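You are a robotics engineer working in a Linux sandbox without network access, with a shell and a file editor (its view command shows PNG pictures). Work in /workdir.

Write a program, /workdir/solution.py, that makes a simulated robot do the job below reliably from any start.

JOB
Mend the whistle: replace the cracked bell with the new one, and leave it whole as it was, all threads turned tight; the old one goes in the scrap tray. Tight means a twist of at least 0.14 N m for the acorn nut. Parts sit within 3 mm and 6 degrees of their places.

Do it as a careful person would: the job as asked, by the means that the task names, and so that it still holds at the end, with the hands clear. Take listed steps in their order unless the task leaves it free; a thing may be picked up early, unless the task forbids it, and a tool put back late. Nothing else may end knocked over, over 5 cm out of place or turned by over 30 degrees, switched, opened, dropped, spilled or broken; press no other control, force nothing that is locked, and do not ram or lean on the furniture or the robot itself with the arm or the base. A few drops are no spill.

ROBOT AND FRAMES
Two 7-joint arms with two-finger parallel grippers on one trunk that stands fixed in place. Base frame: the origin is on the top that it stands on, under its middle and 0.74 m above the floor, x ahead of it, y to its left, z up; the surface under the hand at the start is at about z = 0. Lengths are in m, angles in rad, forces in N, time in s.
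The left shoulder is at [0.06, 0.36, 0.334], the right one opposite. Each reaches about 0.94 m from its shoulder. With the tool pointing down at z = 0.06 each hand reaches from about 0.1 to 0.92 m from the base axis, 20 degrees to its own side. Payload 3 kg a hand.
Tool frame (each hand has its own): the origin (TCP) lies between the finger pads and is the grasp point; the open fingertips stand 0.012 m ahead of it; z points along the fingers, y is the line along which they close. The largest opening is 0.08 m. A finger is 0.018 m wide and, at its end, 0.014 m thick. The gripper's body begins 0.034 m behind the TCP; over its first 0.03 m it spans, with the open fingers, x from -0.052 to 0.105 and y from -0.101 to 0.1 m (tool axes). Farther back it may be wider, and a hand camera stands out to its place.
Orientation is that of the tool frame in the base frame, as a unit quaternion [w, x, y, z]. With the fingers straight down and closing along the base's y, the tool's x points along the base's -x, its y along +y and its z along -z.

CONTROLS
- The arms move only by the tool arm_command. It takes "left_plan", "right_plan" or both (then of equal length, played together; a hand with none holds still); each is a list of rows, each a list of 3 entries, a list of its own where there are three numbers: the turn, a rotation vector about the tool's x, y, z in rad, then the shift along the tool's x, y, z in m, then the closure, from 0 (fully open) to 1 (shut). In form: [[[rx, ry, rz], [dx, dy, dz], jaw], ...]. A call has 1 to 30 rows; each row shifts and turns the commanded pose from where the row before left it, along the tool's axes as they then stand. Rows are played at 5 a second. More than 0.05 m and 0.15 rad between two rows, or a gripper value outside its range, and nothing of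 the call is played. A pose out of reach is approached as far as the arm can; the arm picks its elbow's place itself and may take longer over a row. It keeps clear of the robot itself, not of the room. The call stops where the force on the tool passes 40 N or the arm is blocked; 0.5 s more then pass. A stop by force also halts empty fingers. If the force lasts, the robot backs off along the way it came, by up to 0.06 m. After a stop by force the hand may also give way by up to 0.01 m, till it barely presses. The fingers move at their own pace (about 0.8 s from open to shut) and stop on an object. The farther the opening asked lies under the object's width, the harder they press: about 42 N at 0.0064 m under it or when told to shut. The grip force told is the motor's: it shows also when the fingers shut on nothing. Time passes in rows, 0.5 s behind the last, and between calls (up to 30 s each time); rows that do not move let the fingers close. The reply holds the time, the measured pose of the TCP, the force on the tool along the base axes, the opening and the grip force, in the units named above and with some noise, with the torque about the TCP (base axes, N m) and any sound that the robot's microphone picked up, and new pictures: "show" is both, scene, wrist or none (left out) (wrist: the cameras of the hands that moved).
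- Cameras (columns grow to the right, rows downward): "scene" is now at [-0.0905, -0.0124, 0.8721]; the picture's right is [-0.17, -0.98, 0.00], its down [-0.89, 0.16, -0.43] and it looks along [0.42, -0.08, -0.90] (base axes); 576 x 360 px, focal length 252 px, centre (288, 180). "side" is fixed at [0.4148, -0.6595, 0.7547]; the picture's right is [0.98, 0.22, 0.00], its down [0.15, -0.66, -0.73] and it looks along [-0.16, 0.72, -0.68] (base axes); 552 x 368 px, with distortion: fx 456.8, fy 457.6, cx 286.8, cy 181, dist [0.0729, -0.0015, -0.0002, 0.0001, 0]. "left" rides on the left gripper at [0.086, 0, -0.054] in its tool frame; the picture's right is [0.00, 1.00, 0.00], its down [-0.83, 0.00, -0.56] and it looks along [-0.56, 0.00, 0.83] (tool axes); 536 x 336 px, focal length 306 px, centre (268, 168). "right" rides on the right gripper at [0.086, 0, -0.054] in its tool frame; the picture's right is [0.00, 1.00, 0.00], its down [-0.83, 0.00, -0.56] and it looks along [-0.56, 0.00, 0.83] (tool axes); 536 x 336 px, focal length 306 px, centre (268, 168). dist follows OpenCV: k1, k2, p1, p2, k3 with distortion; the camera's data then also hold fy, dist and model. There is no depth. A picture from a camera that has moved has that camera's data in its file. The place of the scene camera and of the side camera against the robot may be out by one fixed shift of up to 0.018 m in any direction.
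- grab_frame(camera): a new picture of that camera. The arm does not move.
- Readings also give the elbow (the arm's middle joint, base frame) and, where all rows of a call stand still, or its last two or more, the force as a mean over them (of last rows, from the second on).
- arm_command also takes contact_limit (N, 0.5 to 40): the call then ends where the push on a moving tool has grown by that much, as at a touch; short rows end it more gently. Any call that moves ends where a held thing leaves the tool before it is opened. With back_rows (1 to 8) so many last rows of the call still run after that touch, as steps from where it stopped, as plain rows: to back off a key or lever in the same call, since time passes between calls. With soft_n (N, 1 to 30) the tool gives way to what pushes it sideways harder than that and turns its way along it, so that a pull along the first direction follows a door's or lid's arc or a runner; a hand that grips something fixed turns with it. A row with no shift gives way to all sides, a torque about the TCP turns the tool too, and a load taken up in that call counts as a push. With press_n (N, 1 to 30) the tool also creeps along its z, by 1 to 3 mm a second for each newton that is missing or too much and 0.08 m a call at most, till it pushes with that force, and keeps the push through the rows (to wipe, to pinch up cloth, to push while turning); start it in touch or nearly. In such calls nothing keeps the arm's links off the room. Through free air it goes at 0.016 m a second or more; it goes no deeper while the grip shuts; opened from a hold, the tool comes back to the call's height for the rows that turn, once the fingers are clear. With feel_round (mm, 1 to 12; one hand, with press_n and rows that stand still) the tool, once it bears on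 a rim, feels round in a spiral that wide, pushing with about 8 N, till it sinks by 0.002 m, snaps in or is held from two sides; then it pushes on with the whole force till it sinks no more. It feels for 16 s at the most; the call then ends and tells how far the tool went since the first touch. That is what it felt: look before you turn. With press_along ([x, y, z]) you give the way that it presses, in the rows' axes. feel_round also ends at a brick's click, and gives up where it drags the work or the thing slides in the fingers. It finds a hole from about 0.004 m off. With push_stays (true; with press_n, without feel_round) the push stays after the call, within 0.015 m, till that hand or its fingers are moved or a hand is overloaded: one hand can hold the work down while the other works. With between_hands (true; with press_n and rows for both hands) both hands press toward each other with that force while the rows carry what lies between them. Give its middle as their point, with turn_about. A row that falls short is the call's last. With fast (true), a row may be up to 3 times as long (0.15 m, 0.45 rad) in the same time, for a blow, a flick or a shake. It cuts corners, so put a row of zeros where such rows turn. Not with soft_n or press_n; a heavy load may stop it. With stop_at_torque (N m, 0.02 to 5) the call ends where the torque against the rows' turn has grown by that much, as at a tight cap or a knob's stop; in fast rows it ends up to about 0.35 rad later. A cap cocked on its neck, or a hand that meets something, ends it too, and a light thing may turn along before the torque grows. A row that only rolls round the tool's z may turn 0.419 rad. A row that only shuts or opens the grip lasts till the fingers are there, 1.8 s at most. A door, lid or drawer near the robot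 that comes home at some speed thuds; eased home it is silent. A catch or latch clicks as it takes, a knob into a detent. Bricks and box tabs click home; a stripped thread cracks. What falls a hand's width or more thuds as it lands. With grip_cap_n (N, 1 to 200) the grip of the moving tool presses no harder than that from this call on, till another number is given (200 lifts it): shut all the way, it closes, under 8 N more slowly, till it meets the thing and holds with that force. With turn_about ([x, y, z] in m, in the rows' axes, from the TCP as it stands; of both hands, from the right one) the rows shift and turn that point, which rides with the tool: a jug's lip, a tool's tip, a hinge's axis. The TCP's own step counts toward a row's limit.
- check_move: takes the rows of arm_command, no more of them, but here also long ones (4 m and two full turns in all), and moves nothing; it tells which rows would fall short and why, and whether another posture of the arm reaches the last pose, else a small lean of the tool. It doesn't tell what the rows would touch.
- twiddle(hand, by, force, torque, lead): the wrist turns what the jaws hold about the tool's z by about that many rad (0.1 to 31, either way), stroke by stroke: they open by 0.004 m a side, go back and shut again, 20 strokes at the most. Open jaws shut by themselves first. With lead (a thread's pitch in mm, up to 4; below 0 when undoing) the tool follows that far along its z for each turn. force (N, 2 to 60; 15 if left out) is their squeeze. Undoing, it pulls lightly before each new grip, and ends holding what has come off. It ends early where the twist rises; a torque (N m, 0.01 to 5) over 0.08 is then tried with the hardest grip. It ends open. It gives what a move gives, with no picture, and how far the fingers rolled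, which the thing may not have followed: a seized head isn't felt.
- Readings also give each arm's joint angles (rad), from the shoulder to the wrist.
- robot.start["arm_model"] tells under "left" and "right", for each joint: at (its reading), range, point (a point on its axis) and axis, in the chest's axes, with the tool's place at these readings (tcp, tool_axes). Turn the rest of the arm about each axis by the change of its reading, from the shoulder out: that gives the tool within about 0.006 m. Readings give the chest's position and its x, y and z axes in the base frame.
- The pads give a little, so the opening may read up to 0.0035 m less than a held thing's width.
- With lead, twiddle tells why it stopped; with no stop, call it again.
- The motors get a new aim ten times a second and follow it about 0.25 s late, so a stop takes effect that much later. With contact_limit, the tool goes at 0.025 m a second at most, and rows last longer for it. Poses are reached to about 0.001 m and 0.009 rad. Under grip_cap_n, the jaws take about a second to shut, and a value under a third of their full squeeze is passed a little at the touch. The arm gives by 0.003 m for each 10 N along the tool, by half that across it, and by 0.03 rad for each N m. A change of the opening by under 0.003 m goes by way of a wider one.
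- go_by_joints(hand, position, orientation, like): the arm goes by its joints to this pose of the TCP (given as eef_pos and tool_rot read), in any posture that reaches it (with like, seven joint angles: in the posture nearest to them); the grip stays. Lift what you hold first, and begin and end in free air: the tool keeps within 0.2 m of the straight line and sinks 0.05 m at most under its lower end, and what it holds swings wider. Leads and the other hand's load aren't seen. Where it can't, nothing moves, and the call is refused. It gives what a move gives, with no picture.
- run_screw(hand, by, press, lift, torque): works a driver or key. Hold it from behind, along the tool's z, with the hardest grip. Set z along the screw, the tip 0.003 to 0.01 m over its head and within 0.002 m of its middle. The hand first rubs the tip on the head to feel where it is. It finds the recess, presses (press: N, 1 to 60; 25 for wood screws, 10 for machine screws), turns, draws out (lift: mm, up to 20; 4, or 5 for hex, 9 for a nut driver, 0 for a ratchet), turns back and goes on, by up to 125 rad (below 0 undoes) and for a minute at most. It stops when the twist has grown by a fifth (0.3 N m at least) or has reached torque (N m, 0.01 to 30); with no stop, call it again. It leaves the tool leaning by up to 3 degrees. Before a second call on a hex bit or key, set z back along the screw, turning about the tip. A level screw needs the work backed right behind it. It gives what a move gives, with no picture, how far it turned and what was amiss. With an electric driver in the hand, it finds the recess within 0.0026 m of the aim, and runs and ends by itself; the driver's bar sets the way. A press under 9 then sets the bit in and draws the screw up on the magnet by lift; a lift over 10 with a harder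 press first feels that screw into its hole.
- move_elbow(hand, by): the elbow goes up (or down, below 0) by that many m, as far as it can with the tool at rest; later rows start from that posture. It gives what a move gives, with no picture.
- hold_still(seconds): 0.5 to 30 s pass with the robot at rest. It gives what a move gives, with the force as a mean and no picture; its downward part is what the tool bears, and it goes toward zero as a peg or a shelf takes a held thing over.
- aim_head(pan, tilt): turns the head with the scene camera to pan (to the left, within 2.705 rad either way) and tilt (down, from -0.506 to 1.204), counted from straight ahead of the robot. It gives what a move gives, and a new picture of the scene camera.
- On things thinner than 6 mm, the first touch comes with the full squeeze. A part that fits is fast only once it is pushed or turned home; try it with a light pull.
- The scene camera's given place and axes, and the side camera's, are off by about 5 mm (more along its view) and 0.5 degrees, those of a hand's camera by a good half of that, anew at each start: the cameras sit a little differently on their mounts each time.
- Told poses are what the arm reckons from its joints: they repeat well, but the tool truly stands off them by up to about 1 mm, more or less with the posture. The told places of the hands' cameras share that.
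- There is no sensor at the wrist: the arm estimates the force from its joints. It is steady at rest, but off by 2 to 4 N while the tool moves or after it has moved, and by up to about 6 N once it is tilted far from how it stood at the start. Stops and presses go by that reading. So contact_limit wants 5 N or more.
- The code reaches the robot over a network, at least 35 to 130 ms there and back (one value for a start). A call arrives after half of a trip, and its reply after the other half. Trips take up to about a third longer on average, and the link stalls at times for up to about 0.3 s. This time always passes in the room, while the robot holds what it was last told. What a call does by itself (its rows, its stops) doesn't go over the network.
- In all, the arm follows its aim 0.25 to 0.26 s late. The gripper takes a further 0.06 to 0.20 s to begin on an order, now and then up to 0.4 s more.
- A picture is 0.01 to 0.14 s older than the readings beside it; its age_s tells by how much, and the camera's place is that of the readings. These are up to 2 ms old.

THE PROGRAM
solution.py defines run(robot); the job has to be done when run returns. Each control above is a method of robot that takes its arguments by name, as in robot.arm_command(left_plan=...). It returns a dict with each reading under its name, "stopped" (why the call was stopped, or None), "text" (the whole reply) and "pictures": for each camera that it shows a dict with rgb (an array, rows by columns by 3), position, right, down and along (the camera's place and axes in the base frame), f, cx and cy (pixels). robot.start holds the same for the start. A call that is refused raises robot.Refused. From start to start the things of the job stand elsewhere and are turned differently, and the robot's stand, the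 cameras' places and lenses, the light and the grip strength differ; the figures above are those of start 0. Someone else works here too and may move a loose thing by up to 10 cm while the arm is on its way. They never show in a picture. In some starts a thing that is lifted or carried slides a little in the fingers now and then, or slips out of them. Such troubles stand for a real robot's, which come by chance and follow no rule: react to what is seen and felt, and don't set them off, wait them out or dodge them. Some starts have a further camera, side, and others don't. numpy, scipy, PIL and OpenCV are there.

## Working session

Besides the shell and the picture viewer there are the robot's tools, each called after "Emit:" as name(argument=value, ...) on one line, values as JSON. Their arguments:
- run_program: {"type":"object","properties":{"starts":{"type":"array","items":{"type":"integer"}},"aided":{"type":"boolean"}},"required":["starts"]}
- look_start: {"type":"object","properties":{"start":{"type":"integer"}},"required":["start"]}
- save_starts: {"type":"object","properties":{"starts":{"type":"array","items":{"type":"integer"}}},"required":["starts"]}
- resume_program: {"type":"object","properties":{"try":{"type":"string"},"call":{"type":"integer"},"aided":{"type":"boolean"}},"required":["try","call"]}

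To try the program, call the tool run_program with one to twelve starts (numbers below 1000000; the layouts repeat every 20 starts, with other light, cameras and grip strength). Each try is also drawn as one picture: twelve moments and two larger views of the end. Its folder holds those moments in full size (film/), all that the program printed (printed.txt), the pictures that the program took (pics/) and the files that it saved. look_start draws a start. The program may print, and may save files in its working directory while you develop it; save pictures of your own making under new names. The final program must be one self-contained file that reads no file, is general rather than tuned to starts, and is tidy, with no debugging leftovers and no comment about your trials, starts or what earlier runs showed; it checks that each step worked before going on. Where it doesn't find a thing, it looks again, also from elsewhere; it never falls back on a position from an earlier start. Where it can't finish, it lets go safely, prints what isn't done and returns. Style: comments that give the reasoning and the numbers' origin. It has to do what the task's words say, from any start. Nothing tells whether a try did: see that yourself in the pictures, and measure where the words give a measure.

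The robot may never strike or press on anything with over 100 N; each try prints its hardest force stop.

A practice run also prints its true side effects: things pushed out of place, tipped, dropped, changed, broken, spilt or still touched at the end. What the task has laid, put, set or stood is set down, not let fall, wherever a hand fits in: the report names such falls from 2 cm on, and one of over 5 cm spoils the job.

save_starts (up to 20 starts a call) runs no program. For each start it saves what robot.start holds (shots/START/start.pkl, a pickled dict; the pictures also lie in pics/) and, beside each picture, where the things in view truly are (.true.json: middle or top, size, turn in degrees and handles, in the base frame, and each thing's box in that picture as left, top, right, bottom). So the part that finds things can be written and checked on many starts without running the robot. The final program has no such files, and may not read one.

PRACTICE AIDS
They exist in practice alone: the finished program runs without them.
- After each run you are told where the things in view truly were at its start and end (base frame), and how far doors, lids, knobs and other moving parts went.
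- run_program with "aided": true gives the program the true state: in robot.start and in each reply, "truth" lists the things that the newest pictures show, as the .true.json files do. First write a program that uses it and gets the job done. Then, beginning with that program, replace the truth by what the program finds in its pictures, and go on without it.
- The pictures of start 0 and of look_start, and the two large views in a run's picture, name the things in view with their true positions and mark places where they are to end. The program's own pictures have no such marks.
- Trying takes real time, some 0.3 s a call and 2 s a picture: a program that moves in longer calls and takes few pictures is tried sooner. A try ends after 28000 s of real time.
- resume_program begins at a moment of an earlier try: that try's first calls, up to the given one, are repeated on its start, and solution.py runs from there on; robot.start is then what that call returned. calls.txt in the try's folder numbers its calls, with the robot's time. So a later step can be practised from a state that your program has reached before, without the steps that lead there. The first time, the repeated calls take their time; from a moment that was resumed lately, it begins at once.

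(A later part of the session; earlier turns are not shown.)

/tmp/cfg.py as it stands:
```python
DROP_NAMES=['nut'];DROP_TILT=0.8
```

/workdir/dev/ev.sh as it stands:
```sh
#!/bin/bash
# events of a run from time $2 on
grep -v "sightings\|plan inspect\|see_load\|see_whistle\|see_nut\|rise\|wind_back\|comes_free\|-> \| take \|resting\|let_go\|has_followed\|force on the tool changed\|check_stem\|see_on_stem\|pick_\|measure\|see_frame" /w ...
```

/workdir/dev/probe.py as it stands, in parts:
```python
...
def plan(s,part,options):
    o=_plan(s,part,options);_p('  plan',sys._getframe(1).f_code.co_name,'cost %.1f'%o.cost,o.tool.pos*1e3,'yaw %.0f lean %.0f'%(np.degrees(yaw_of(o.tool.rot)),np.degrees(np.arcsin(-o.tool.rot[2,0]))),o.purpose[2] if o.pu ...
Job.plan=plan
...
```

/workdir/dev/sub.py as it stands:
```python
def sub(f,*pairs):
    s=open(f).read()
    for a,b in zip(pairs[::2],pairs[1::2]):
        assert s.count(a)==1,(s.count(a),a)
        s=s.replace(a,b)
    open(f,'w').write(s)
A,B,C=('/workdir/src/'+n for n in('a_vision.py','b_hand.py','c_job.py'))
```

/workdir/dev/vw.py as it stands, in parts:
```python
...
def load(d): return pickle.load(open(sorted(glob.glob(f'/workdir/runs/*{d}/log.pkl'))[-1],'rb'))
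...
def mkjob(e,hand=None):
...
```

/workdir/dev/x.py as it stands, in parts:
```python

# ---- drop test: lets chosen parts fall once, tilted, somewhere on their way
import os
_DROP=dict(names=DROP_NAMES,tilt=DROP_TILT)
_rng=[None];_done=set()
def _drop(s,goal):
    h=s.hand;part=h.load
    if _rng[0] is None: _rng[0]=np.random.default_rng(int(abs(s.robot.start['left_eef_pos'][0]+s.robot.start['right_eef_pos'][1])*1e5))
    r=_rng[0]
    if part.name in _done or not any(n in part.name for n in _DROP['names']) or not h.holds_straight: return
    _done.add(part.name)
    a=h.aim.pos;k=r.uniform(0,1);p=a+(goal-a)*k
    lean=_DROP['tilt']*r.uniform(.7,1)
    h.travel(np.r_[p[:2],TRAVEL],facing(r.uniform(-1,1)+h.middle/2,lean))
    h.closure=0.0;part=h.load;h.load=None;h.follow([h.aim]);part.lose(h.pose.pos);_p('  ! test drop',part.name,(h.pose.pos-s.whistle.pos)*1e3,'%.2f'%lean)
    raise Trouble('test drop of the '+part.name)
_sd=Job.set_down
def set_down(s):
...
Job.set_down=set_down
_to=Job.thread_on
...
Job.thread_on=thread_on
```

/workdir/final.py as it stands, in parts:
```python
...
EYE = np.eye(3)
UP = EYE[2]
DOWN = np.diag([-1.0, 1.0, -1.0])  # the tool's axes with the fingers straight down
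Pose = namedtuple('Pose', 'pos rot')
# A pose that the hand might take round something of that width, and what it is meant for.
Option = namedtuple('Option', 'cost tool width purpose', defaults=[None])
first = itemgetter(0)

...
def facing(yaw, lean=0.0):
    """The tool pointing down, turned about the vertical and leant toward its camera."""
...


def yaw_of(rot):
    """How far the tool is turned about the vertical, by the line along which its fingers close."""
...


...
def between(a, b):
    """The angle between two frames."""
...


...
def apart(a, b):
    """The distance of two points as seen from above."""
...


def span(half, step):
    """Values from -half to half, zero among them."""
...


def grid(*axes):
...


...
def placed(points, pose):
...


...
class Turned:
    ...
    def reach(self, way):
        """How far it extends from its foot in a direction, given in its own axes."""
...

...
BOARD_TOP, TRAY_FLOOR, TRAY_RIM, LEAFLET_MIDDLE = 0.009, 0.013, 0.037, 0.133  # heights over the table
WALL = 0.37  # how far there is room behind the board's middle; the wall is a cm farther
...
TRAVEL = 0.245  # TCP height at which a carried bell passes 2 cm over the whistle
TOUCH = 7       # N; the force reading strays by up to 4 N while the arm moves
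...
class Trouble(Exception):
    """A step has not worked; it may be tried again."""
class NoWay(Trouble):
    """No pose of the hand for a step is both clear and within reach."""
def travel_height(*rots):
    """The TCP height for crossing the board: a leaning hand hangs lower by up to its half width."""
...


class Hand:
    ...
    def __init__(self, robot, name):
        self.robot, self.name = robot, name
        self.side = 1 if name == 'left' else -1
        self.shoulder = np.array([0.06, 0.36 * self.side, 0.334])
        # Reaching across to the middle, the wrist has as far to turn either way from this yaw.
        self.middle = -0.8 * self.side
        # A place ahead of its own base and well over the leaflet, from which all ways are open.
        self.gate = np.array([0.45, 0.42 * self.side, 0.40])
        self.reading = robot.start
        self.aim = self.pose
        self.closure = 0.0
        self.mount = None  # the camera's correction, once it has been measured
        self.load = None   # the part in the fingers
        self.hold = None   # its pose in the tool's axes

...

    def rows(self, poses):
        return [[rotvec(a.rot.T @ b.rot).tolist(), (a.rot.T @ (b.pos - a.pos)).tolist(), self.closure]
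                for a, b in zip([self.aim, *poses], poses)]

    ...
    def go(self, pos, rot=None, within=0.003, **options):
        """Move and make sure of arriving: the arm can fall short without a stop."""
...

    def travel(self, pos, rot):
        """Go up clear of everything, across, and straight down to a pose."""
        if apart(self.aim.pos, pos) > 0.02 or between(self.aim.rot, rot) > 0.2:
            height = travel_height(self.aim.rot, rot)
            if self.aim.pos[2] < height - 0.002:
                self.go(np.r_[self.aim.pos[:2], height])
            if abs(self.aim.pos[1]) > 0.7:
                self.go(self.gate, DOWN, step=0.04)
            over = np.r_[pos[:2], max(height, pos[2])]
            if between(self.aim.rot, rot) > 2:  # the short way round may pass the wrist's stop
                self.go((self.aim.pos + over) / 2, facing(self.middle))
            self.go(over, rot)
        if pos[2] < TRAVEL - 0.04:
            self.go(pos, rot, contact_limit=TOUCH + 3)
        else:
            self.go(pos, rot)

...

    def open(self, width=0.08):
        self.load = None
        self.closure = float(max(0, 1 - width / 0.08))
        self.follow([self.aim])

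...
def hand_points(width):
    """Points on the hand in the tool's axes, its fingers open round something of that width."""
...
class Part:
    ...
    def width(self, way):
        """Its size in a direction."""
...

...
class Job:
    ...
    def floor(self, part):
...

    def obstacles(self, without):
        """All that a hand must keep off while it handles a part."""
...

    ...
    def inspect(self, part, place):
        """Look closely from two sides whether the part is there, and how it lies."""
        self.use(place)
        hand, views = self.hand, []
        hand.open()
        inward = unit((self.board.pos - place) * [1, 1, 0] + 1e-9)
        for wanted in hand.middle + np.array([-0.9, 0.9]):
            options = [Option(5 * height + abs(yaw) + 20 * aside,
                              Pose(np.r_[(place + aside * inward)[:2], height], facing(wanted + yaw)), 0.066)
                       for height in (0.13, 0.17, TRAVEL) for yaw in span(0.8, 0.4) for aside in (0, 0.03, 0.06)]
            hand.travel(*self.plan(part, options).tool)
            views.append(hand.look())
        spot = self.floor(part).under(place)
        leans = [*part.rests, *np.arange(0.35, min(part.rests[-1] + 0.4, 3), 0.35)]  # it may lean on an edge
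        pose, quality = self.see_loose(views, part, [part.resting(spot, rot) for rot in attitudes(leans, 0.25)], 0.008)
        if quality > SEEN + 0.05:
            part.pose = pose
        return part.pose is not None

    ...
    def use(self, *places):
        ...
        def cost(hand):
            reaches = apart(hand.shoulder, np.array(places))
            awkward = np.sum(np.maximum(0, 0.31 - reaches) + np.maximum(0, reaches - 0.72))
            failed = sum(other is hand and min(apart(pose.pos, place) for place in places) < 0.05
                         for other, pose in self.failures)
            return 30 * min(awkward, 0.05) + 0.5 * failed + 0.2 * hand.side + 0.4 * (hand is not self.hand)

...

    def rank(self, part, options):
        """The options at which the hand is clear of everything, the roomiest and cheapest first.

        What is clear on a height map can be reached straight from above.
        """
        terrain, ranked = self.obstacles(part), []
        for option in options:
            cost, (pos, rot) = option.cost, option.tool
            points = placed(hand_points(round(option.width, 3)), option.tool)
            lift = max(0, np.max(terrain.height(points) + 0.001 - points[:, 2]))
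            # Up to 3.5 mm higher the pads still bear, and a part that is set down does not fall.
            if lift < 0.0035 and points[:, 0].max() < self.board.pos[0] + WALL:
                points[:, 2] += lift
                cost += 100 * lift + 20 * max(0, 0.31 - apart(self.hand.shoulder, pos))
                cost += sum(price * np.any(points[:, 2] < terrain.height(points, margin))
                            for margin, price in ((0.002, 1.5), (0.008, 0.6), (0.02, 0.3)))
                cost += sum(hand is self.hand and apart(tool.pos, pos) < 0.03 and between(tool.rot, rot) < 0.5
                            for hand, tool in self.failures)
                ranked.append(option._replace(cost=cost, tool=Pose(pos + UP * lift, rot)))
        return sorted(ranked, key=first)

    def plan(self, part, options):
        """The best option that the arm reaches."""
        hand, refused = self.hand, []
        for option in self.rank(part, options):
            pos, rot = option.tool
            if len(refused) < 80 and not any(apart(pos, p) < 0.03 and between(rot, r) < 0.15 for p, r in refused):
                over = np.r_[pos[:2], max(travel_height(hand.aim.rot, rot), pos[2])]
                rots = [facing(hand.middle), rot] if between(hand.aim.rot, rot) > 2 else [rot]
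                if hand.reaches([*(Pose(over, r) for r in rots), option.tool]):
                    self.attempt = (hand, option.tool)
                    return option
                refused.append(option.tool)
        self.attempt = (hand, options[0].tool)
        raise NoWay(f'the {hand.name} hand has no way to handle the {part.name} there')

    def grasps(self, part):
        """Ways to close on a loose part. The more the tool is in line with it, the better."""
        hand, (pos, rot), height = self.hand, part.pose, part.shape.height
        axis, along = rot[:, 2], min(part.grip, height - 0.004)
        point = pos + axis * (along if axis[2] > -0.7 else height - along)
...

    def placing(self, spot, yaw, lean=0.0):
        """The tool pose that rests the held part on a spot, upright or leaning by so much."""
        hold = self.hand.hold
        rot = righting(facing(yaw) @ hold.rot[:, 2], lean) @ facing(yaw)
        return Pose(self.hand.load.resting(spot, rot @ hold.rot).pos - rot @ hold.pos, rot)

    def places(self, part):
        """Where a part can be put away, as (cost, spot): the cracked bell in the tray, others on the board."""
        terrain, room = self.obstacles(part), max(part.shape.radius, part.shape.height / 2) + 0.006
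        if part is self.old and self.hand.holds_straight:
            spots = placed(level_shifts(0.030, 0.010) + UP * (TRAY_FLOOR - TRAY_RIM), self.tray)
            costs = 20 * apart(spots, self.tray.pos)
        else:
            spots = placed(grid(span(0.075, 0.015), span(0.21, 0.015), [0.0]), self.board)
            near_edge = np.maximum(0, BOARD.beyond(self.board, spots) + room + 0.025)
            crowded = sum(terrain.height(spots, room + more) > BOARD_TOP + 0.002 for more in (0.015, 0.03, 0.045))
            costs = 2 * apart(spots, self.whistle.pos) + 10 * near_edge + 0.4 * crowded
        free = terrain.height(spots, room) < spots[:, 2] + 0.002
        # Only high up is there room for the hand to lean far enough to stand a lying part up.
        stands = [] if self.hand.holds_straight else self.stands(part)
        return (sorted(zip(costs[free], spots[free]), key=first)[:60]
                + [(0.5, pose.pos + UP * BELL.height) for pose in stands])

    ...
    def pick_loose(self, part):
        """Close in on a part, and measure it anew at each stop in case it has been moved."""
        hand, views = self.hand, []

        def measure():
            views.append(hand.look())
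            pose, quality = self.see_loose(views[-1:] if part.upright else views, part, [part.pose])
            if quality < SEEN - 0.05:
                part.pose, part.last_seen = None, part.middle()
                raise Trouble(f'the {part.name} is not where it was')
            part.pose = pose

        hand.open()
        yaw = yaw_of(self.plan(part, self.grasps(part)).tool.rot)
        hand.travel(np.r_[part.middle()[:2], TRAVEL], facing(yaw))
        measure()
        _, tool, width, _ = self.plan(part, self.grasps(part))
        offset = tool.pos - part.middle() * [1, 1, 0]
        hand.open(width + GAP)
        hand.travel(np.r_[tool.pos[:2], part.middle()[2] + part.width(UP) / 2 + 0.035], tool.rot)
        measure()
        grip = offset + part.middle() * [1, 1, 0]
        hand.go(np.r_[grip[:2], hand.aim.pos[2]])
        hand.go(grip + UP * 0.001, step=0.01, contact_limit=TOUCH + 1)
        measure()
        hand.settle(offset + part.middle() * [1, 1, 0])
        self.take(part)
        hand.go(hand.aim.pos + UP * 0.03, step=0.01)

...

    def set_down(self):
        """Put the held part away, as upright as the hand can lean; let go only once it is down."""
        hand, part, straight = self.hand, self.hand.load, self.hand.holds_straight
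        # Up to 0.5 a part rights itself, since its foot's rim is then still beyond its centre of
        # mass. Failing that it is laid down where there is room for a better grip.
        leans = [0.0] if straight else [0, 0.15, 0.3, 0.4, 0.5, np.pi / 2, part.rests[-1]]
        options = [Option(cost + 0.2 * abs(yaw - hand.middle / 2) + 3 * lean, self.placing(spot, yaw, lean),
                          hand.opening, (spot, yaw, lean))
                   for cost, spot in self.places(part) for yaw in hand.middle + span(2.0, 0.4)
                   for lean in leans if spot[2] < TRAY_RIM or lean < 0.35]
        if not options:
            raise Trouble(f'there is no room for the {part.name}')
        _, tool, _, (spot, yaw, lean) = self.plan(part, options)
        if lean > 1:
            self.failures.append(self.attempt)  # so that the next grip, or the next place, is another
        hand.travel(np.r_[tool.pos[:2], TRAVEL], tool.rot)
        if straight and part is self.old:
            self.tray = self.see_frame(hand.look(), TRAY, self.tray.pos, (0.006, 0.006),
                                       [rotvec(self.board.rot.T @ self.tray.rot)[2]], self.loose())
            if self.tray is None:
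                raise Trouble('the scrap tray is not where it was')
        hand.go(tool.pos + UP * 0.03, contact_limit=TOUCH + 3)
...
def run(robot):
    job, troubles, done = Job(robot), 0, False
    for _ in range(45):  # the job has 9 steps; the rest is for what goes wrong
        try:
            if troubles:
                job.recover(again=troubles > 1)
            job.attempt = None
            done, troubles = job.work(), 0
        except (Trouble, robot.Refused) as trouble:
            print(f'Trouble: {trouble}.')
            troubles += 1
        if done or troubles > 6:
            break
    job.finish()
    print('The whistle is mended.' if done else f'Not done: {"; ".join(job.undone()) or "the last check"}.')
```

```bash
cd /workdir && python3 - <<'E'
import sys;sys.path[:0]=['dev']
from sub import *
sub(A,"""# A pose that the hand might take round something of that width, and what it is meant for.
Option = namedtuple('Option', 'cost tool width purpose', defaults=[None])
""","""# A pose that the hand might take round something of that width, what it is meant for,
# and further poses that must be open to the hand as well.
Option = namedtuple('Option', 'cost tool width purpose later', defaults=[None, ()])
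""")
s=open(B).read()
a=s.index("    def travel(self, pos, rot):");b=s.index("    def open(self, width=0.08):")
s=s[:a]+'''    def way(self, goal):
        """The poses on the way to another: up clear of everything, across, and straight down."""
        pos, rot = self.aim
        if apart(pos, goal.pos) < 0.02 and between(rot, goal.rot) < 0.2:
            return [goal]
        height = travel_height(rot, goal.rot)
        poses = [Pose(np.r_[pos[:2], height], rot)] if pos[2] < height - 0.002 else []
        if abs(pos[1]) > 0.7:
            poses.append(Pose(self.gate, DOWN))
        start, over = [self.aim, *poses][-1], Pose(np.r_[goal.pos[:2], max(height, goal.pos[2])], goal.rot)
        # A wide swing goes by stages, since the short way round may pass the wrist's stop.
        yaws = [self.within_range(yaw_of(pose.rot), pose.pos) for pose in (start, over)]
        count = int(abs(yaws[1] - yaws[0]) / 2) + 2
        stages = zip(np.linspace(start.pos, over.pos, count), map(facing, np.linspace(*yaws, count)))
        poses += [Pose(*stage) for stage in stages][1:-1] + [over]
        return poses + [goal] * bool(goal.pos[2] < height)

    def travel(self, pos, rot):
        for pose in self.way(Pose(pos, rot)):
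            if pose.pos[2] < TRAVEL - 0.04:
                self.go(*pose, contact_limit=TOUCH + 3)
            else:
                self.go(*pose)

    def park(self):
        """Stretch out to the side, so that the elbow too is out of the other arm's way."""
        self.travel(self.gate, DOWN)
        self.go(np.array([0.30, 0.88 * self.side, 0.40]), facing(self.side), step=0.04)
        # With the upper arm upright, the first and third joints can turn against each other,
        # which brings the narrow side of the shoulder round to the board.
        with suppress(self.robot.Refused):
            self.reading = self.robot.go_by_joints(
                hand=self.name, position=self.reading[self.name + '_eef_pos'],
                orientation=self.reading[self.name + '_tool_rot'], like=[0.8, 0, -1.95, 1.85, 0, 1.25, -0.15])
        self.aim = self.pose

'''+s[b:]
open(B,'w').write(s)
sub(B,"""        # Reaching across to the middle, the wrist has as far to turn either way from this yaw.
        self.middle = -0.8 * self.side
""","""        self.middle = -0.8 * self.side  # the yaw that comes naturally when it reaches across to the board
""","""    def rows(self, poses):
""","""    def within_range(self, yaw, place):
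        \"\"\"The yaw, give or take whole turns, that is nearest to the middle of the wrist's range there.\"\"\"
        x, y, _ = place - self.shoulder
        middle = np.arctan2(y, x) - np.pi / 4 * self.side
        return middle + (yaw - middle + np.pi) % (2 * np.pi) - np.pi

    def effort(self, yaw, place):
        \"\"\"The cost of a yaw, for choosing among poses.\"\"\"
        return 0.2 * abs(self.within_range(yaw, place) - self.middle / 2)

    def rows(self, poses):
""")
s=open(C).read()
a=s.index("    def rank(self, part, options):");b=s.index("    def placing(self")
s=s[:a]+'''    def rank(self, part, options):
        """The options at which the hand is clear of everything, the roomiest and cheapest first.

        What is clear on a height map can be reached straight from above.
        """
        hand, terrain = self.hand, self.obstacles(part)

        def fit_in(tool, width):
            """By how much the hand must be raised there, and what that place costs."""
            points = placed(hand_points(round(width, 3)), tool)
            lift = max(0, np.max(terrain.height(points) + 0.001 - points[:, 2]))
            # Up to 3.5 mm higher the pads still bear, and a part that is set down does not fall.
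            if lift > 0.0035 or points[:, 0].max() > self.board.pos[0] + WALL:
                return lift, np.inf
            tight = sum(price * np.any(points[:, 2] + lift < terrain.height(points, margin))
                        for margin, price in ((0.002, 1.5), (0.008, 0.6), (0.02, 0.3)))
            cramped = sum(max(0, 0.31 - apart(other.shoulder, tool.pos)) for other in self.hands)
            failed = sum(other is hand and apart(pos, tool.pos) < 0.03 and between(rot, tool.rot) < 0.5
                         for other, (pos, rot) in self.failures)
            return lift, 100 * lift + tight + 20 * cramped + failed

        ranked = []
        for option in options:
            lift, cost = fit_in(option.tool, option.width)
            if cost < np.inf:
                cost += sum(fit_in(tool, 2 * part.shape.radius)[1] for tool in option.later) / 2
            if cost < np.inf:
                raised = Pose(option.tool.pos + UP * lift, option.tool.rot)
                ranked.append(option._replace(cost=option.cost + cost, tool=raised))
        return sorted(ranked, key=first)

    def plan(self, part, options):
        """The best option that the arm reaches."""
        hand, refused = self.hand, []

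        def reaches(tool):
            if len(refused) > 100 or any(apart(tool.pos, p) < 0.03 and between(tool.rot, r) < 0.15 for p, r in refused):
                return False
            if hand.reaches(hand.way(tool)):
                return True
            refused.append(tool)
            return False

        for option in self.rank(part, options):
            if all(map(reaches, [*option.later, option.tool])):
                self.attempt = (hand, option.tool)
                return option
        self.attempt = (hand, options[0].tool)
        raise NoWay(f'the {hand.name} hand has no way to handle the {part.name} there')

    def grasps(self, part):
        """Ways to close on a loose part. The more the tool is in line with it, the better."""
        hand, (pos, rot), height = self.hand, part.pose, part.shape.height
        axis, along = rot[:, 2], min(part.grip, height - 0.004)
        point = pos + axis * (along if axis[2] > -0.7 else height - along)
        if abs(axis[2]) > 0.7:
            ways = [(0, hand.middle / 2 + swing, point) for swing in span(3.0, 0.2)]
        else:  # lying: across it; for want of room end to end, or aslant so that the pads swing it round
            heading, ways = np.arctan2(axis[1], axis[0]), []
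            for swing in np.linspace(0, 2 * np.pi, 40, endpoint=False):
                slant = np.arcsin(abs(np.sin(swing)))
                if slant < 0.7:
                    ways.append((5 * slant, heading + swing, point))
                elif part is not self.collar:
                    ways.append((3 + 3 * (np.pi / 2 - slant), heading + swing, part.middle()))
        lowest, options = self.floor(part).height(part.middle()) + 0.013, []
        for cost, yaw, point in ways:
            for lean, aside in grid(span(1.0, 0.1), [0, -0.005, 0.005]):  # the pads are 18 mm wide
                tool = Pose(np.r_[point[:2], max(point[2], lowest)] + facing(yaw)[:, 0] * aside, facing(yaw, lean))
                back = -tool.rot[:, 2]
                if part.shape.reach(back @ rot) + back @ (pos - tool.pos) < 0.031:  # clear of the palm
                    askew = np.arccos(np.clip(back @ axis, -1, 1))
                    price = hand.effort(yaw, pos) + 0.1 * abs(lean) + 2 * askew + 0.8 * (askew > 0.05)
                    options.append(Option(cost + price + 300 * abs(aside), tool, part.width(tool.rot[:, 1])))
        return options

'''+s[b:]
a=s.index("    def set_down(self):");b=s.index("        if not options:\n            raise Trouble(f'there is no room")
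s=s[:a]+'''    def set_down(self):
        """Put the held part away, as upright as the hand can lean; let go only once it is down."""
        hand, part, straight = self.hand, self.hand.load, self.hand.holds_straight
        options = [option for cost, spot in self.places(part) for yaw in hand.middle / 2 + span(2.8, 0.4)
                   for option in self.placings(cost + hand.effort(yaw, spot), spot, yaw)]
'''+s[b:]
open(C,'w').write(s)
sub(C,"""    def places(self, part):
""","""    def placings(self, cost, spot, yaw):
        \"\"\"Ways to leave the held part on a spot, each with the lean that it then has.\"\"\"
        hand, part = self.hand, self.hand.load
        # Up to 0.5 a part rights itself, since its foot's rim is then still beyond its centre of mass.
        leans = [0, 0.15, 0.3] + [0.4, 0.5, np.pi / 2, part.rests[-1]] * bool(spot[2] < TRAY_RIM)
        for lean in [0] if hand.holds_straight else leans:
            option = Option(cost + 3 * lean, self.placing(spot, yaw, lean), hand.opening, (spot, yaw, lean))
            if lean < 1:
                yield option
            else:  # laid down, best where the hand can then lean well over its top to take it again
                x, y, _ = option.tool.rot @ hand.hold.rot[:, 2]
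                over = spot + UP * max(0.016, part.shape.radius)
                yield option._replace(later=[Pose(over, facing(np.arctan2(y, x), 0.75))])
                yield option._replace(later=[Pose(over, facing(np.arctan2(-y, -x), -0.55))])
                yield option._replace(cost=option.cost + 4)

    def places(self, part):
""","_, tool, _, (spot, yaw, lean) = self.plan(part, options)\n        if lean > 1:","option = self.plan(part, options)\n        tool, (spot, yaw, lean) = option.tool, option.purpose\n        if lean > 1:",
"""        _, tool, width, _ = self.plan(part, self.grasps(part))
""","""        _, tool, width, *_ = self.plan(part, self.grasps(part))
""","""            hand.travel(*self.plan(part, options).tool)
""","""            tool = self.plan(part, options).tool
            with suppress(Trouble):  # a view from a little short of there does as well
                hand.travel(*tool)
""","+ 0.5 * failed +","+ failed +",
"""            costs = 2 * apart(spots, self.whistle.pos) + 10 * near_edge + 0.4 * crowded
""","""            costs = 2 * apart(spots, self.whistle.pos) + 10 * near_edge + 0.4 * crowded + self.cramped(spots)
""","""            cramped = sum(max(0, 0.31 - apart(other.shoulder, tool.pos)) for other in self.hands)
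""","","tight + 20 * cramped + failed","tight + self.cramped(tool.pos) + failed",
"""    def rank(self, part, options):
""","""    def cramped(self, places):
        \"\"\"The cost of working near an arm's base: that arm is in the way, or folded up.\"\"\"
        return 20 * sum(np.maximum(0, 0.31 - apart(hand.shoulder, places)) for hand in self.hands)

    def rank(self, part, options):
""","troubles > 6","troubles > 8")
E
sed -i "s/'yaw %.0f lean %.0f'%(np.degrees(yaw_of(o.tool.rot)),np.degrees(np.arcsin(-o.tool.rot\[2,0\]))),o.purpose\[2\] if o.purpose else ''/'yaw %.0f lean %.0f'%(np.degrees(yaw_of(o.tool.rot)),np.degrees(np.arcsin(o.tool.rot[2,0]))),'%.2f'%o.purpose[2] if o.purpose else '',len(o.later)/" dev/probe.py
sed -i 's/pick_\\|measure/pick_from\\|pick_loose [aln]\\|measure/' dev/ev.sh
./mk.sh dev/probe.py /tmp/cfg.py dev/x.py; python3 - <<'E'
import sys,time;sys.path[:0]=['dev']
from vw import *
L=load('037_start12');e=[e for e in L if 'state' in e][-1]
for hand in('right','left'):
    t=time.time();j=mkjob(e,hand);j.old.pose=Pose(np.array([.252,-.125,.013]),EYE);G=j.grasps(j.nut);t1=time.time();o=j.rank(j.nut,G);print(hand,len(G),len(o),t1-t,time.time()-t1,[(round(float(x.cost),1),int(np.degrees(yaw_of(x.tool.rot))),int(np.degrees(np.arcsin(x.tool.rot[2,0])))) for x in o[:22]])
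    print([(p.pos,round(yaw_of(p.rot),2)) for p in j.hand.way(Pose(np.array([.3,.1,.05]),facing(-2.8)))])
E
```

```text
right 1953 24 0.17014455795288086 0.28058838844299316 [(4.2, -34, -17), (4.3, -45, -17), (4.3, -45, -17), (4.3, -57, -17), (4.4, 160, 0), (4.5, -34, -22), (4.5, -45, -22), (4.8, -45, -28), (5.3, 126, 40), (5.3, 137, 40), (5.4, 148, 40), (5.5, 160, -5), (5.5, 126, 45), (5.5, 137, 45), (5.6, 148, 45), (5.7, 126, 51), (5.8, 137, 51), (5.8, 148, 51), (6.1, -57, -22), (6.2, -34, -28), (6.3, -57, -28), (6.6, 126, 34)]
[(array([0.4 , 0.05, 0.27]), np.float64(1.74)), (array([0.3 , 0.1 , 0.24]), np.float64(-2.8)), (array([0.3 , 0.1 , 0.05]), np.float64(-2.8))]
left 1953 22 0.1656796932220459 0.27658581733703613 [(4.1, -34, -17), (4.1, -45, -17), (4.1, -45, -17), (4.1, -57, -17), (4.3, -34, -22), (4.4, -45, -22), (4.6, -45, -28), (5.6, 148, 40), (5.6, 137, 40), (5.7, 126, 40), (5.8, 148, 45), (5.8, 137, 45), (5.9, 126, 45), (5.9, -57, -22), (6.0, 148, 51), (6.1, -34, -28), (6.1, 137, 51), (6.1, 126, 51), (6.1, -57, -28), (6.9, 137, 34), (7.0, 126, 34), (7.6, 114, 51)]
[(array([0.4 , 0.05, 0.27]), np.float64(-1.4)), (array([0.3 , 0.1 , 0.24]), np.float64(-2.8)), (array([0.3 , 0.1 , 0.05]), np.float64(-2.8))]
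```

```bash
cd /workdir && ls && cat mk.sh && wc -l src/*.py final.py solution.py && ls runs | tail -8
```

```text
crop.py
dev
final.py
lib0.py
lib1.py
mk.sh
mont.py
pics
runs
shots
solution.py
src
src_v1
start0
tab.py
#!/bin/bash
cd /workdir; cat src/a_vision.py src/b_hand.py src/c_job.py > final.py; cat final.py "$@" > solution.py; python3 -m pyflakes final.py 2>/dev/null; python3 -c "import ast;ast.parse(open('solution.py').read())"
   425 src/a_vision.py
   205 src/b_hand.py
   896 src/c_job.py
   170 src/v0.py
  1526 final.py
  1613 solution.py
  4835 total
034_start13
035_start6
036_start6
037_start1
037_start12
037_start4
037_start7
038_start6
```

```bash
cd /workdir && cat src/a_vision.py
```

```text
"""Mend the whistle: swap its cracked bell for the new one.

The whistle is a stack on an upright stem: bell, lock collar, acorn nut. The
nut is unscrewed and laid aside with the collar, the cracked bell is stood in
the scrap tray, and the stack is built again with the new bell.

Everything is found in the pictures of the hand cameras, by fitting the things'
outlines to the edges in them. Sizes are those of the things themselves, as
measured in close pictures from several sides. Lengths are in m and angles in
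rad, but the profiles are in mm.
"""
from collections import namedtuple
from contextlib import suppress
from functools import lru_cache
from operator import itemgetter

import cv2
import numpy as np
from scipy.spatial.transform import Rotation

EYE = np.eye(3)
UP = EYE[2]
DOWN = np.diag([-1.0, 1.0, -1.0])  # the tool's axes with the fingers straight down

Pose = namedtuple('Pose', 'pos rot')
# A pose that the hand might take round something of that width, what it is meant for,
# and further poses that must be open to the hand as well.
Option = namedtuple('Option', 'cost tool width purpose later', defaults=[None, ()])
first = itemgetter(0)


# ------------------------------------------------------------------ geometry

def turn(vector):
    return Rotation.from_rotvec(vector).as_matrix()


def rotvec(rot):
    return Rotation.from_matrix(rot).as_rotvec()


def unit(vectors):
    return vectors / np.linalg.norm(vectors, axis=-1, keepdims=True)


def facing(yaw, lean=0.0):
    """The tool pointing down, turned about the vertical and leant toward its camera."""
    return turn(UP * yaw) @ turn([0, lean, 0]) @ DOWN


def yaw_of(rot):
    """How far the tool is turned about the vertical, by the line along which its fingers close."""
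    return np.arctan2(-rot[0, 1], rot[1, 1])


def tilt(rot):
    """The angle between a frame's z and the vertical."""
    return np.arccos(np.clip(rot[2, 2], -1, 1))


def between(a, b):
    """The angle between two frames."""
    return np.linalg.norm(rotvec(a.T @ b))


def righting(axis, lean=0.0):
    """The least turn that makes an axis point up, or lean by so much."""
    about = unit(np.cross(axis, UP) + [0, 1e-9, 0])
    return turn(about * (np.arccos(np.clip(axis[2], -1, 1)) - lean))


def attitudes(leans, step):
    """Frames whose z leans by each of these angles, in directions about `step` apart."""
    return [turn(UP * heading) @ turn([0, lean, 0]) for lean in leans
            for heading in np.linspace(0, 2 * np.pi, 1 + int(2 * np.pi * np.sin(lean) / step), endpoint=False)]


def apart(a, b):
    """The distance of two points as seen from above."""
    return np.linalg.norm((a - b)[..., :2], axis=-1)


def span(half, step):
    """Values from -half to half, zero among them."""
    return np.arange(-round(half / step), round(half / step) + 1) * step


def grid(*axes):
    return np.stack(np.meshgrid(*axes, indexing='ij'), -1).reshape(-1, len(axes))


def level_shifts(half, step):
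    return grid(span(half, step), span(half, step), [0.0])


def ring(radius, height, count):
    angles = np.linspace(0, 2 * np.pi, count, endpoint=False)
    return np.c_[radius * np.cos(angles), radius * np.sin(angles), np.full(count, height)]


def block(low, high, gap):
    """Points on the faces of a box."""
    points = grid(*(np.linspace(a, b, int((b - a) / gap) + 2) for a, b in zip(low, high)))
    return points[np.any((points == low) | (points == high), axis=1)]


def placed(points, pose):
    return pose.pos + points @ pose.rot.T


# -------------------------------------------------------------------- shapes

class Turned:
    """A lathe-turned solid, given by the corners (radius, height) of its profile.

    A corner marked 'edge' shows as a line even inside the silhouette. One marked
    'blank' only hides things: the real shape is not round there, or never seen.
    """
    CELL = 0.0002  # the grain of the section that sight lines are tested against

    def __init__(self, *profile):
        self.corners = np.array([corner[:2] for corner in profile], float) / 1000
        self.marks = [corner[2] if len(corner) > 2 else None for corner in profile]
        self.radius, self.height = self.corners.max(0)
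        cells = np.round(self.corners / self.CELL).astype(np.int32) + [0, 2]
        section = np.zeros(cells.max(0)[::-1] + 3, np.uint8)
        cv2.fillPoly(section, [cells], 1)
        # Shrunk by a cell, so that no surface hides itself.
        self.section = cv2.erode(section, np.ones((3, 3), np.uint8)) > 0
        self.surface = np.vstack([ring(r, z, 1 + int(2 * np.pi * r / 0.001))
                                  for a, b in zip(self.corners, self.corners[1:])
                                  for r, z in np.linspace(a, b, 2 + int(np.linalg.norm(b - a) / 0.001))])

    def reach(self, way):
        """How far it extends from its foot in a direction, given in its own axes."""
        return np.max(self.corners @ [np.hypot(way[0], way[1]), way[2]])

    def outline(self, eye, gap):
        """Points about `gap` apart on the edges seen from `eye`, and their tangents."""
        radii, heights = self.corners.T
        sides = np.diff(self.corners, axis=0)
        bearing = np.arctan2(eye[1], eye[0])
        # Side k faces the eye where swing[k] * cos(angle - bearing) > level[k].
        swing = sides[:, 1] * np.hypot(eye[0], eye[1])
        level = sides[:, 1] * radii[:-1] - sides[:, 0] * (heights[:-1] - eye[2])
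        points, tangents = [], []
        for k in range(1, len(radii) - 1):
            if self.marks[k] == 'blank':
                continue
            a = np.linspace(0, 2 * np.pi, max(16, int(2 * np.pi * radii[k] / gap)), endpoint=False)
            below, above = (swing[j] * np.cos(a - bearing) > level[j] for j in (k - 1, k))
            a = a[below | above if self.marks[k] == 'edge' else below ^ above]
            points.append(np.c_[radii[k] * np.cos(a), radii[k] * np.sin(a), np.full(len(a), heights[k])])
            tangents.append(np.c_[-np.sin(a), np.cos(a), 0 * a])
            if abs(level[k]) < abs(swing[k]) and self.marks[k + 1] != 'blank':
                n = max(1, int(np.linalg.norm(sides[k]) / gap))
                r, z = (self.corners[k] + np.outer((np.arange(n) + 0.5) / n, sides[k])).T
                for a in bearing + np.arccos(level[k] / swing[k]) * np.array([-1, 1]):
                    points.append(np.c_[r * np.cos(a), r * np.sin(a), z])
                    tangents.append(np.tile(unit(sides[k][[0, 0, 1]] * [np.cos(a), np.sin(a), 1]), (n, 1)))
        return np.vstack(points), np.vstack(tangents)

    def hides(self, points, eye):
        """Which of the points lie behind this solid."""
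        way = unit(eye - points)
        size = np.hypot(self.radius, self.height / 2)
        nearest = np.sum((UP * self.height / 2 - points) * way, 1)
        start = np.maximum(nearest - size, 0.0003)
        steps = start[:, None] + np.outer(np.maximum(nearest + size - start, 0), np.linspace(0, 1, 48) ** 1.5)
        x, y, z = np.moveaxis(points[:, None] + steps[..., None] * way[:, None], -1, 0) / self.CELL
        rows = np.clip(np.round(z) + 2, 0, self.section.shape[0] - 1).astype(int)
        columns = np.minimum(np.round(np.hypot(x, y)), self.section.shape[1] - 1).astype(int)
        return self.section[rows, columns].any(1)


class Frame:
    """A rectangle as seen from above. It may slope up along its x, or be sunk inside a rim."""
    height = 0.0

    def __init__(self, half_x, half_y, corner=0.0, slope=0.0, depth=0.0):
        self.half, self.corner, self.slope = np.array([half_x, half_y]), corner, slope
        self.plane = np.array([[1, 0, slope], [0, 1, 0]])
        flat = grid(span(half_x, 0.001), span(half_y, 0.001))
        self.surface = flat @ self.plane - np.outer(np.all(np.abs(flat) < self.half - 0.006, axis=1), UP * depth)

    def outline(self, eye, gap):
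        """Points on the four sides without the rounded corners, and their tangents."""
        points, tangents = [], []
        for along, across in ((0, 1), (1, 0)):
            steps = span(self.half[along] - self.corner, 3 * gap)
            for side in (-1, 1):
                points.append(np.outer(steps, self.plane[along]) + side * self.half[across] * self.plane[across])
                tangents.append(np.tile(unit(self.plane[along]), (len(steps), 1)))
        return np.vstack(points), np.vstack(tangents)

    def hides(self, points, eye):
        """Which of the points lie behind the rectangle."""
        over, eye_over = (p[..., 2] - self.slope * p[..., 0] for p in (points, eye))
        cuts = points + (eye - points) * (over / (over - eye_over))[:, None]
        return (over * np.sign(eye_over) < -0.001) & np.all(np.abs(cuts[:, :2]) < self.half, axis=1)

    def beyond(self, pose, point):
        """How far a point lies outside the rectangle (below 0: inside)."""
        return np.max(np.abs((point - pose.pos) @ pose.rot)[..., :2] - self.half, axis=-1)


BODY = Turned((0, 0), (47.7, 0), (47.7, 11.5), (44.5, 13.5), (13, 13.5, 'blank'), (13, 52, 'blank'),
              (21, 66, 'blank'), (21, 70), (6.8, 70, 'edge'), (6.8, 128, 'edge'), (4, 128),
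              (4, 150.4, 'edge'), (0, 150.4))
BELL = Turned((19, 0), (20.9, 0), (20.9, 50), (19.8, 53, 'edge'), (4.1, 54, 'edge'),
              (4.1, 50, 'blank'), (19, 50, 'blank'))
COLLAR = Turned((5.2, 0), (12, 0), (12, 8, 'edge'), (11.4, 9), (5.2, 9, 'edge'), (5.2, 0))
NUT = Turned((0, 0), (10.9, 0), (10.9, 9.3), (8.5, 10.5), (9.2, 15), (8.4, 20), (5.9, 25),
             (3.1, 28.5), (1, 30), (0, 30))
CROWN = np.vstack([ring(radius, BELL.height, 120) for radius in np.arange(0, 0.02, 0.001)])  # a bell's flat top
LEVER = ring(0.043, 0.065, 72)  # where the knob of the whistle's lever may be
BOARD_TOP, TRAY_FLOOR, TRAY_RIM, LEAFLET_MIDDLE = 0.009, 0.013, 0.037, 0.133  # heights over the table
WALL = 0.37  # how far there is room behind the board's middle; the wall is a cm farther
BOARD = Frame(0.100, 0.240)
TRAY = Frame(0.065, 0.055, corner=0.012, depth=TRAY_RIM - TRAY_FLOOR)
LEAFLET = Frame(0.096, 0.210, slope=LEAFLET_MIDDLE / 0.096)


class Terrain:
    """The height of things over the table, as a map seen from above."""
    CELL = 0.002
    CORNER, SIZE = np.array([-0.3, -0.9]), np.array([600, 900])

    def __init__(self, points):
        self.maps = {0: np.zeros(self.SIZE, np.float32)}
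        np.maximum.at(self.maps[0], self.cells(points), points[:, 2])

    def cells(self, points):
        cells = np.clip((points[..., :2] - self.CORNER) / self.CELL, 0, self.SIZE - 1).astype(int)
        return cells[..., 0], cells[..., 1]

    def height(self, points, margin=0):
        """The greatest height within a margin round each point."""
        if margin not in self.maps:
            width = 2 * round(margin / self.CELL) + 1
            self.maps[margin] = cv2.dilate(self.maps[0], cv2.getStructuringElement(cv2.MORPH_ELLIPSE, (width, width)))
        return self.maps[margin][self.cells(points)]

    def under(self, points):
        """The points, brought down on what lies under them."""
        return points * [1, 1, 0] + UP * self.height(points)[..., None]


# -------------------------------------------------------------------- vision
# A model is a list of (shape, height of its foot on the model's axis).

class View:
    """A hand camera's picture, with that hand's fingers in it."""
    # Pad and finger as boxes in the tool's axes, y counted from the pad's face.
    FINGER = np.array([[[-0.011, 0.0005, -0.013], [0.011, 0.019, 0.014]],
                       [[-0.013, 0.005, -0.060], [0.013, 0.034, -0.004]]])

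    def __init__(self, picture, tool, opening, mount):
        self.tool, self.opening = tool, opening
        axes = np.array([picture[key] for key in ('right', 'down', 'along')], float).T
        self.told = Pose(np.array(picture['position'], float), Rotation.from_matrix(axes).as_matrix())
        self.remount(mount)
        focal = np.array([picture['f'], picture.get('fy') or picture['f']], float)
        self.focal, self.centre = focal, np.array([picture['cx'], picture['cy']]) - 0.5
        rgb = np.ascontiguousarray(picture['rgb'])
        if picture.get('dist') is not None:
            lens = np.array([[focal[0], 0, self.centre[0]], [0, focal[1], self.centre[1]], [0, 0, 1]])
            rgb = cv2.undistort(rgb, lens, np.array(picture['dist'], float))
        # Colour counts for more than brightness, since shadows make edges too.
        lab = cv2.cvtColor(rgb.astype(np.float32) / 255, cv2.COLOR_RGB2Lab) * np.float32([1, 1.5, 1.5])
        self.lab = cv2.GaussianBlur(lab, (0, 0), 0.7)
        # The edge direction at each pixel as a doubled angle: of size 1 on a clear edge,
        # and near 0 where the slope is under 1.5 a pixel, the grain of the picture.
        dx, dy = (cv2.Sobel(self.lab, cv2.CV_32F, k, 1 - k) / 8 for k in (1, 0))
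        xx, yy, xy = (cv2.GaussianBlur(np.sum(a * b, 2), (0, 0), 1.0) for a, b in ((dx, dx), (dy, dy), (dx, dy)))
        self.direction = (xx - yy + 2j * xy) / (xx + yy + 1.5 ** 2)

    def remount(self, mount):
        """Correct the camera's told pose by a shift and a turn in its own axes."""
        self.mount = mount
        self.eye = self.told.pos + self.told.rot @ mount[:3]
        self.axes = self.told.rot @ turn(mount[3:])

    def project(self, points):
        seen = (points - self.eye) @ self.axes
        return seen[..., :2] / np.maximum(seen[..., 2:], 1e-3) * self.focal + self.centre

    def inside(self, pixels):
        return np.all((pixels > 2) & (pixels < np.array(self.lab.shape[1::-1]) - 3), axis=-1)

    def behind_fingers(self, points):
        start = (self.eye - self.tool.pos) @ self.tool.rot
        way = (points - self.eye) @ self.tool.rot + 1e-12
        hidden = np.zeros(len(points), bool)
        for mirror in np.array([[1, 1, 1], [1, -1, 1]]):
            for box in self.FINGER + [0, self.opening / 2, 0]:
                cuts = (box[:, None] - start * mirror) / (way * mirror)
                hidden |= cuts.min(0).max(1) < np.minimum(cuts.max(0).min(1), 1)
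        return hidden

    def unhidden(self, points, things):
        """Which points no thing (model, pose) stands in front of."""
        clear = np.ones(len(points), bool)
        for model, (pos, rot) in things:
            for shape, foot in model:
                base = pos + rot[:, 2] * foot
                clear[clear] = ~shape.hides((points[clear] - base) @ rot, (self.eye - base) @ rot)
        return clear

    def shows(self, points, others):
        return self.inside(self.project(points)) & ~self.behind_fingers(points) & self.unhidden(points, others)

    def redness(self, points):
        """Lab's a at the points' pixels: about 0 on grey, 50 and more on red."""
        pixels = np.float32(self.project(points))[None]
        return cv2.remap(self.lab, pixels, None, cv2.INTER_LINEAR)[0, :, 1] / 1.5

    def outline(self, model, pose, others=()):
        """The model's visible edge points, their normals in the picture, and their share of all."""
        eye = (self.eye - pose.pos) @ pose.rot
        points, tangents = [], []
        for shape, foot in model:
            gap = 2.5 * np.linalg.norm(eye - UP * (foot + shape.height / 2)) / self.focal[0]  # 2.5 px
            found = shape.outline(eye - UP * foot, gap)
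            points.append(pose.pos + (found[0] + UP * foot) @ pose.rot.T)
            tangents.append(found[1] @ pose.rot.T)
        points, tangents = np.vstack(points), np.vstack(tangents)
        front = self.unhidden(points, [(model, pose)])
        points, tangents = points[front], tangents[front]
        seen = self.shows(points, others)
        points, tangents = points[seen], tangents[seen]
        along = unit(self.project(points + 1e-4 * tangents) - self.project(points) + 1e-12)
        return points, along[:, ::-1] * [1, -1], len(points) / max(len(seen), 1)

    def scan(self, model, pose, shifts, others=()):
        """How well the picture's edges run along the outline at each shift: 1 at best, 0 by chance."""
        points, normals, share = self.outline(model, pose, others)
        if len(points) < 12:
            return np.zeros(len(shifts))
        few = slice(None, None, len(points) // 120 + 1)
        pixels = self.project(points[few] + shifts[:, None])
        inside = self.inside(pixels)
        columns, rows = np.moveaxis(np.round(pixels * inside[..., None]).astype(int), -1, 0)
        agreement = (self.direction[rows, columns] * (normals[few] @ [1, -1j]) ** 2).real
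        return np.mean(agreement * inside, 1) * min(1, share / 0.6)  # a scrap of outline fits anywhere

    def edges(self, pixels, normals, reach):
        """The offset along each normal to the likeliest edge within reach, and its weight (0 to 1)."""
        steps = np.arange(-reach - 1, reach + 1.1, 0.5)
        across = pixels[:, None] + steps[:, None] * normals[:, None]
        along = normals[:, None, ::-1] * [1, -1]
        line = np.mean([cv2.remap(self.lab, np.float32(across + k * along), None, cv2.INTER_LINEAR,
                                  borderMode=cv2.BORDER_REPLICATE) for k in (-1, 0, 1)], axis=0)
        slope = np.linalg.norm(line[:, 2:] - line[:, :-2], axis=2)
        before, here, after, steps = slope[:, :-2], slope[:, 1:-1], slope[:, 2:], steps[2:-2]
        merit = ((here >= before) & (here > after)) * np.sqrt(here) * np.exp(-0.5 * (steps / reach) ** 2)
        best = np.arange(len(pixels)), merit.argmax(1)
        vertex = 0.25 * (before - after)[best] / np.minimum((before + after - 2 * here)[best], -1e-6)
        strength = here[best] * (merit[best] > 0)
        return np.clip(steps[best[1]] + vertex, -reach, reach), strength ** 2 / (strength ** 2 + 2.5 ** 2)


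# How far a fit may shift a thing along its own x, y, z and turn it about them; 0 holds that fixed.
STANDING = (0.005, 0.005, 0, 0, 0, 0)
STANDING_TURNED = (0.005, 0.005, 0, 0, 0, 0.1)
LEANING = (0.005, 0.005, 0, 0.002, 0.002, 0)
RISING = (0, 0.0005, 0.003, 0, 0, 0)
FREE = (0.003, 0.003, 0.003, 0.1, 0.1, 0)
FIXED = (0, 0, 0, 0, 0, 0)
MOUNT = (0.003, 0.003, 0.003, 0.006, 0.006, 0.006)  # the stated error of a hand camera's mount


def fit(views, model, pose, slack, others=(), mount_slack=FIXED, reaches=(4, 3, 2, 2, 2)):
    """Pull the outline onto the pictures' edges by robust least squares.

    Returns the pose, and the share of the outline that then lies within a pixel of an edge.
    With mount_slack the views' common mount is fitted too.
    """
    slack = np.r_[slack, mount_slack]
    free = np.flatnonzero(slack)
    change, mount = np.zeros(12), views[0].mount

    def apply(view, change):
        view.remount(mount + change[6:])
        return Pose(pose.pos + pose.rot @ change[:3], pose.rot @ turn(change[3:6]))

    for reach in reaches:
        slopes, found, shares = [], [], []
        for view in views:
            now = apply(view, change)
            points, normals, share = view.outline(model, now, others)
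            if len(points) < 8:
                return pose, 0.0
            pixels, own = view.project(points), (points - now.pos) @ now.rot
            columns = []
            for k in free:
                pos, rot = apply(view, change + 1e-5 * np.eye(12)[k])
                columns.append(np.sum((view.project(pos + own @ rot.T) - pixels) * normals, 1) / 1e-5)
            slopes.append(np.transpose(columns))
            found.append(view.edges(pixels, normals, reach))
            shares.append(share)
        slopes, (offsets, weights) = np.vstack(slopes), np.hstack(found)
        step, prior = np.zeros(len(free)), 1 / slack[free] ** 2
        for scale in np.geomspace(reach, max(0.5, reach / 5), 5):
            # Neighbouring points err alike, so four of them count as one.
            w = weights / (1 + ((offsets - slopes @ step) / scale) ** 2) ** 2 / 4
            step = np.linalg.solve(slopes.T * w @ slopes + np.diag(prior),
                                   slopes.T @ (w * offsets) - prior * change[free])
        change[free] += step
    quality = np.mean(weights * (np.abs(offsets - slopes @ step) < 1)) * min(1, np.mean(shares) / 0.4)
    return [apply(view, change) for view in views][0], float(quality)


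def best_scan(view, model, poses, shifts, others=()):
    """The best of the poses, each tried at every shift: (score, pose)."""
    tried = []
    for pose in poses:
        scores = view.scan(model, pose, shifts, others)
        tried.append((scores.max(), Pose(pose.pos + shifts[scores.argmax()], pose.rot)))
    return max(tried, key=first)


def locate(view, model, poses, shifts, slack, others=()):
    """Scan, then fit: (pose, quality)."""
    return fit([view], model, best_scan(view, model, poses, shifts, others)[1], slack, others)
```

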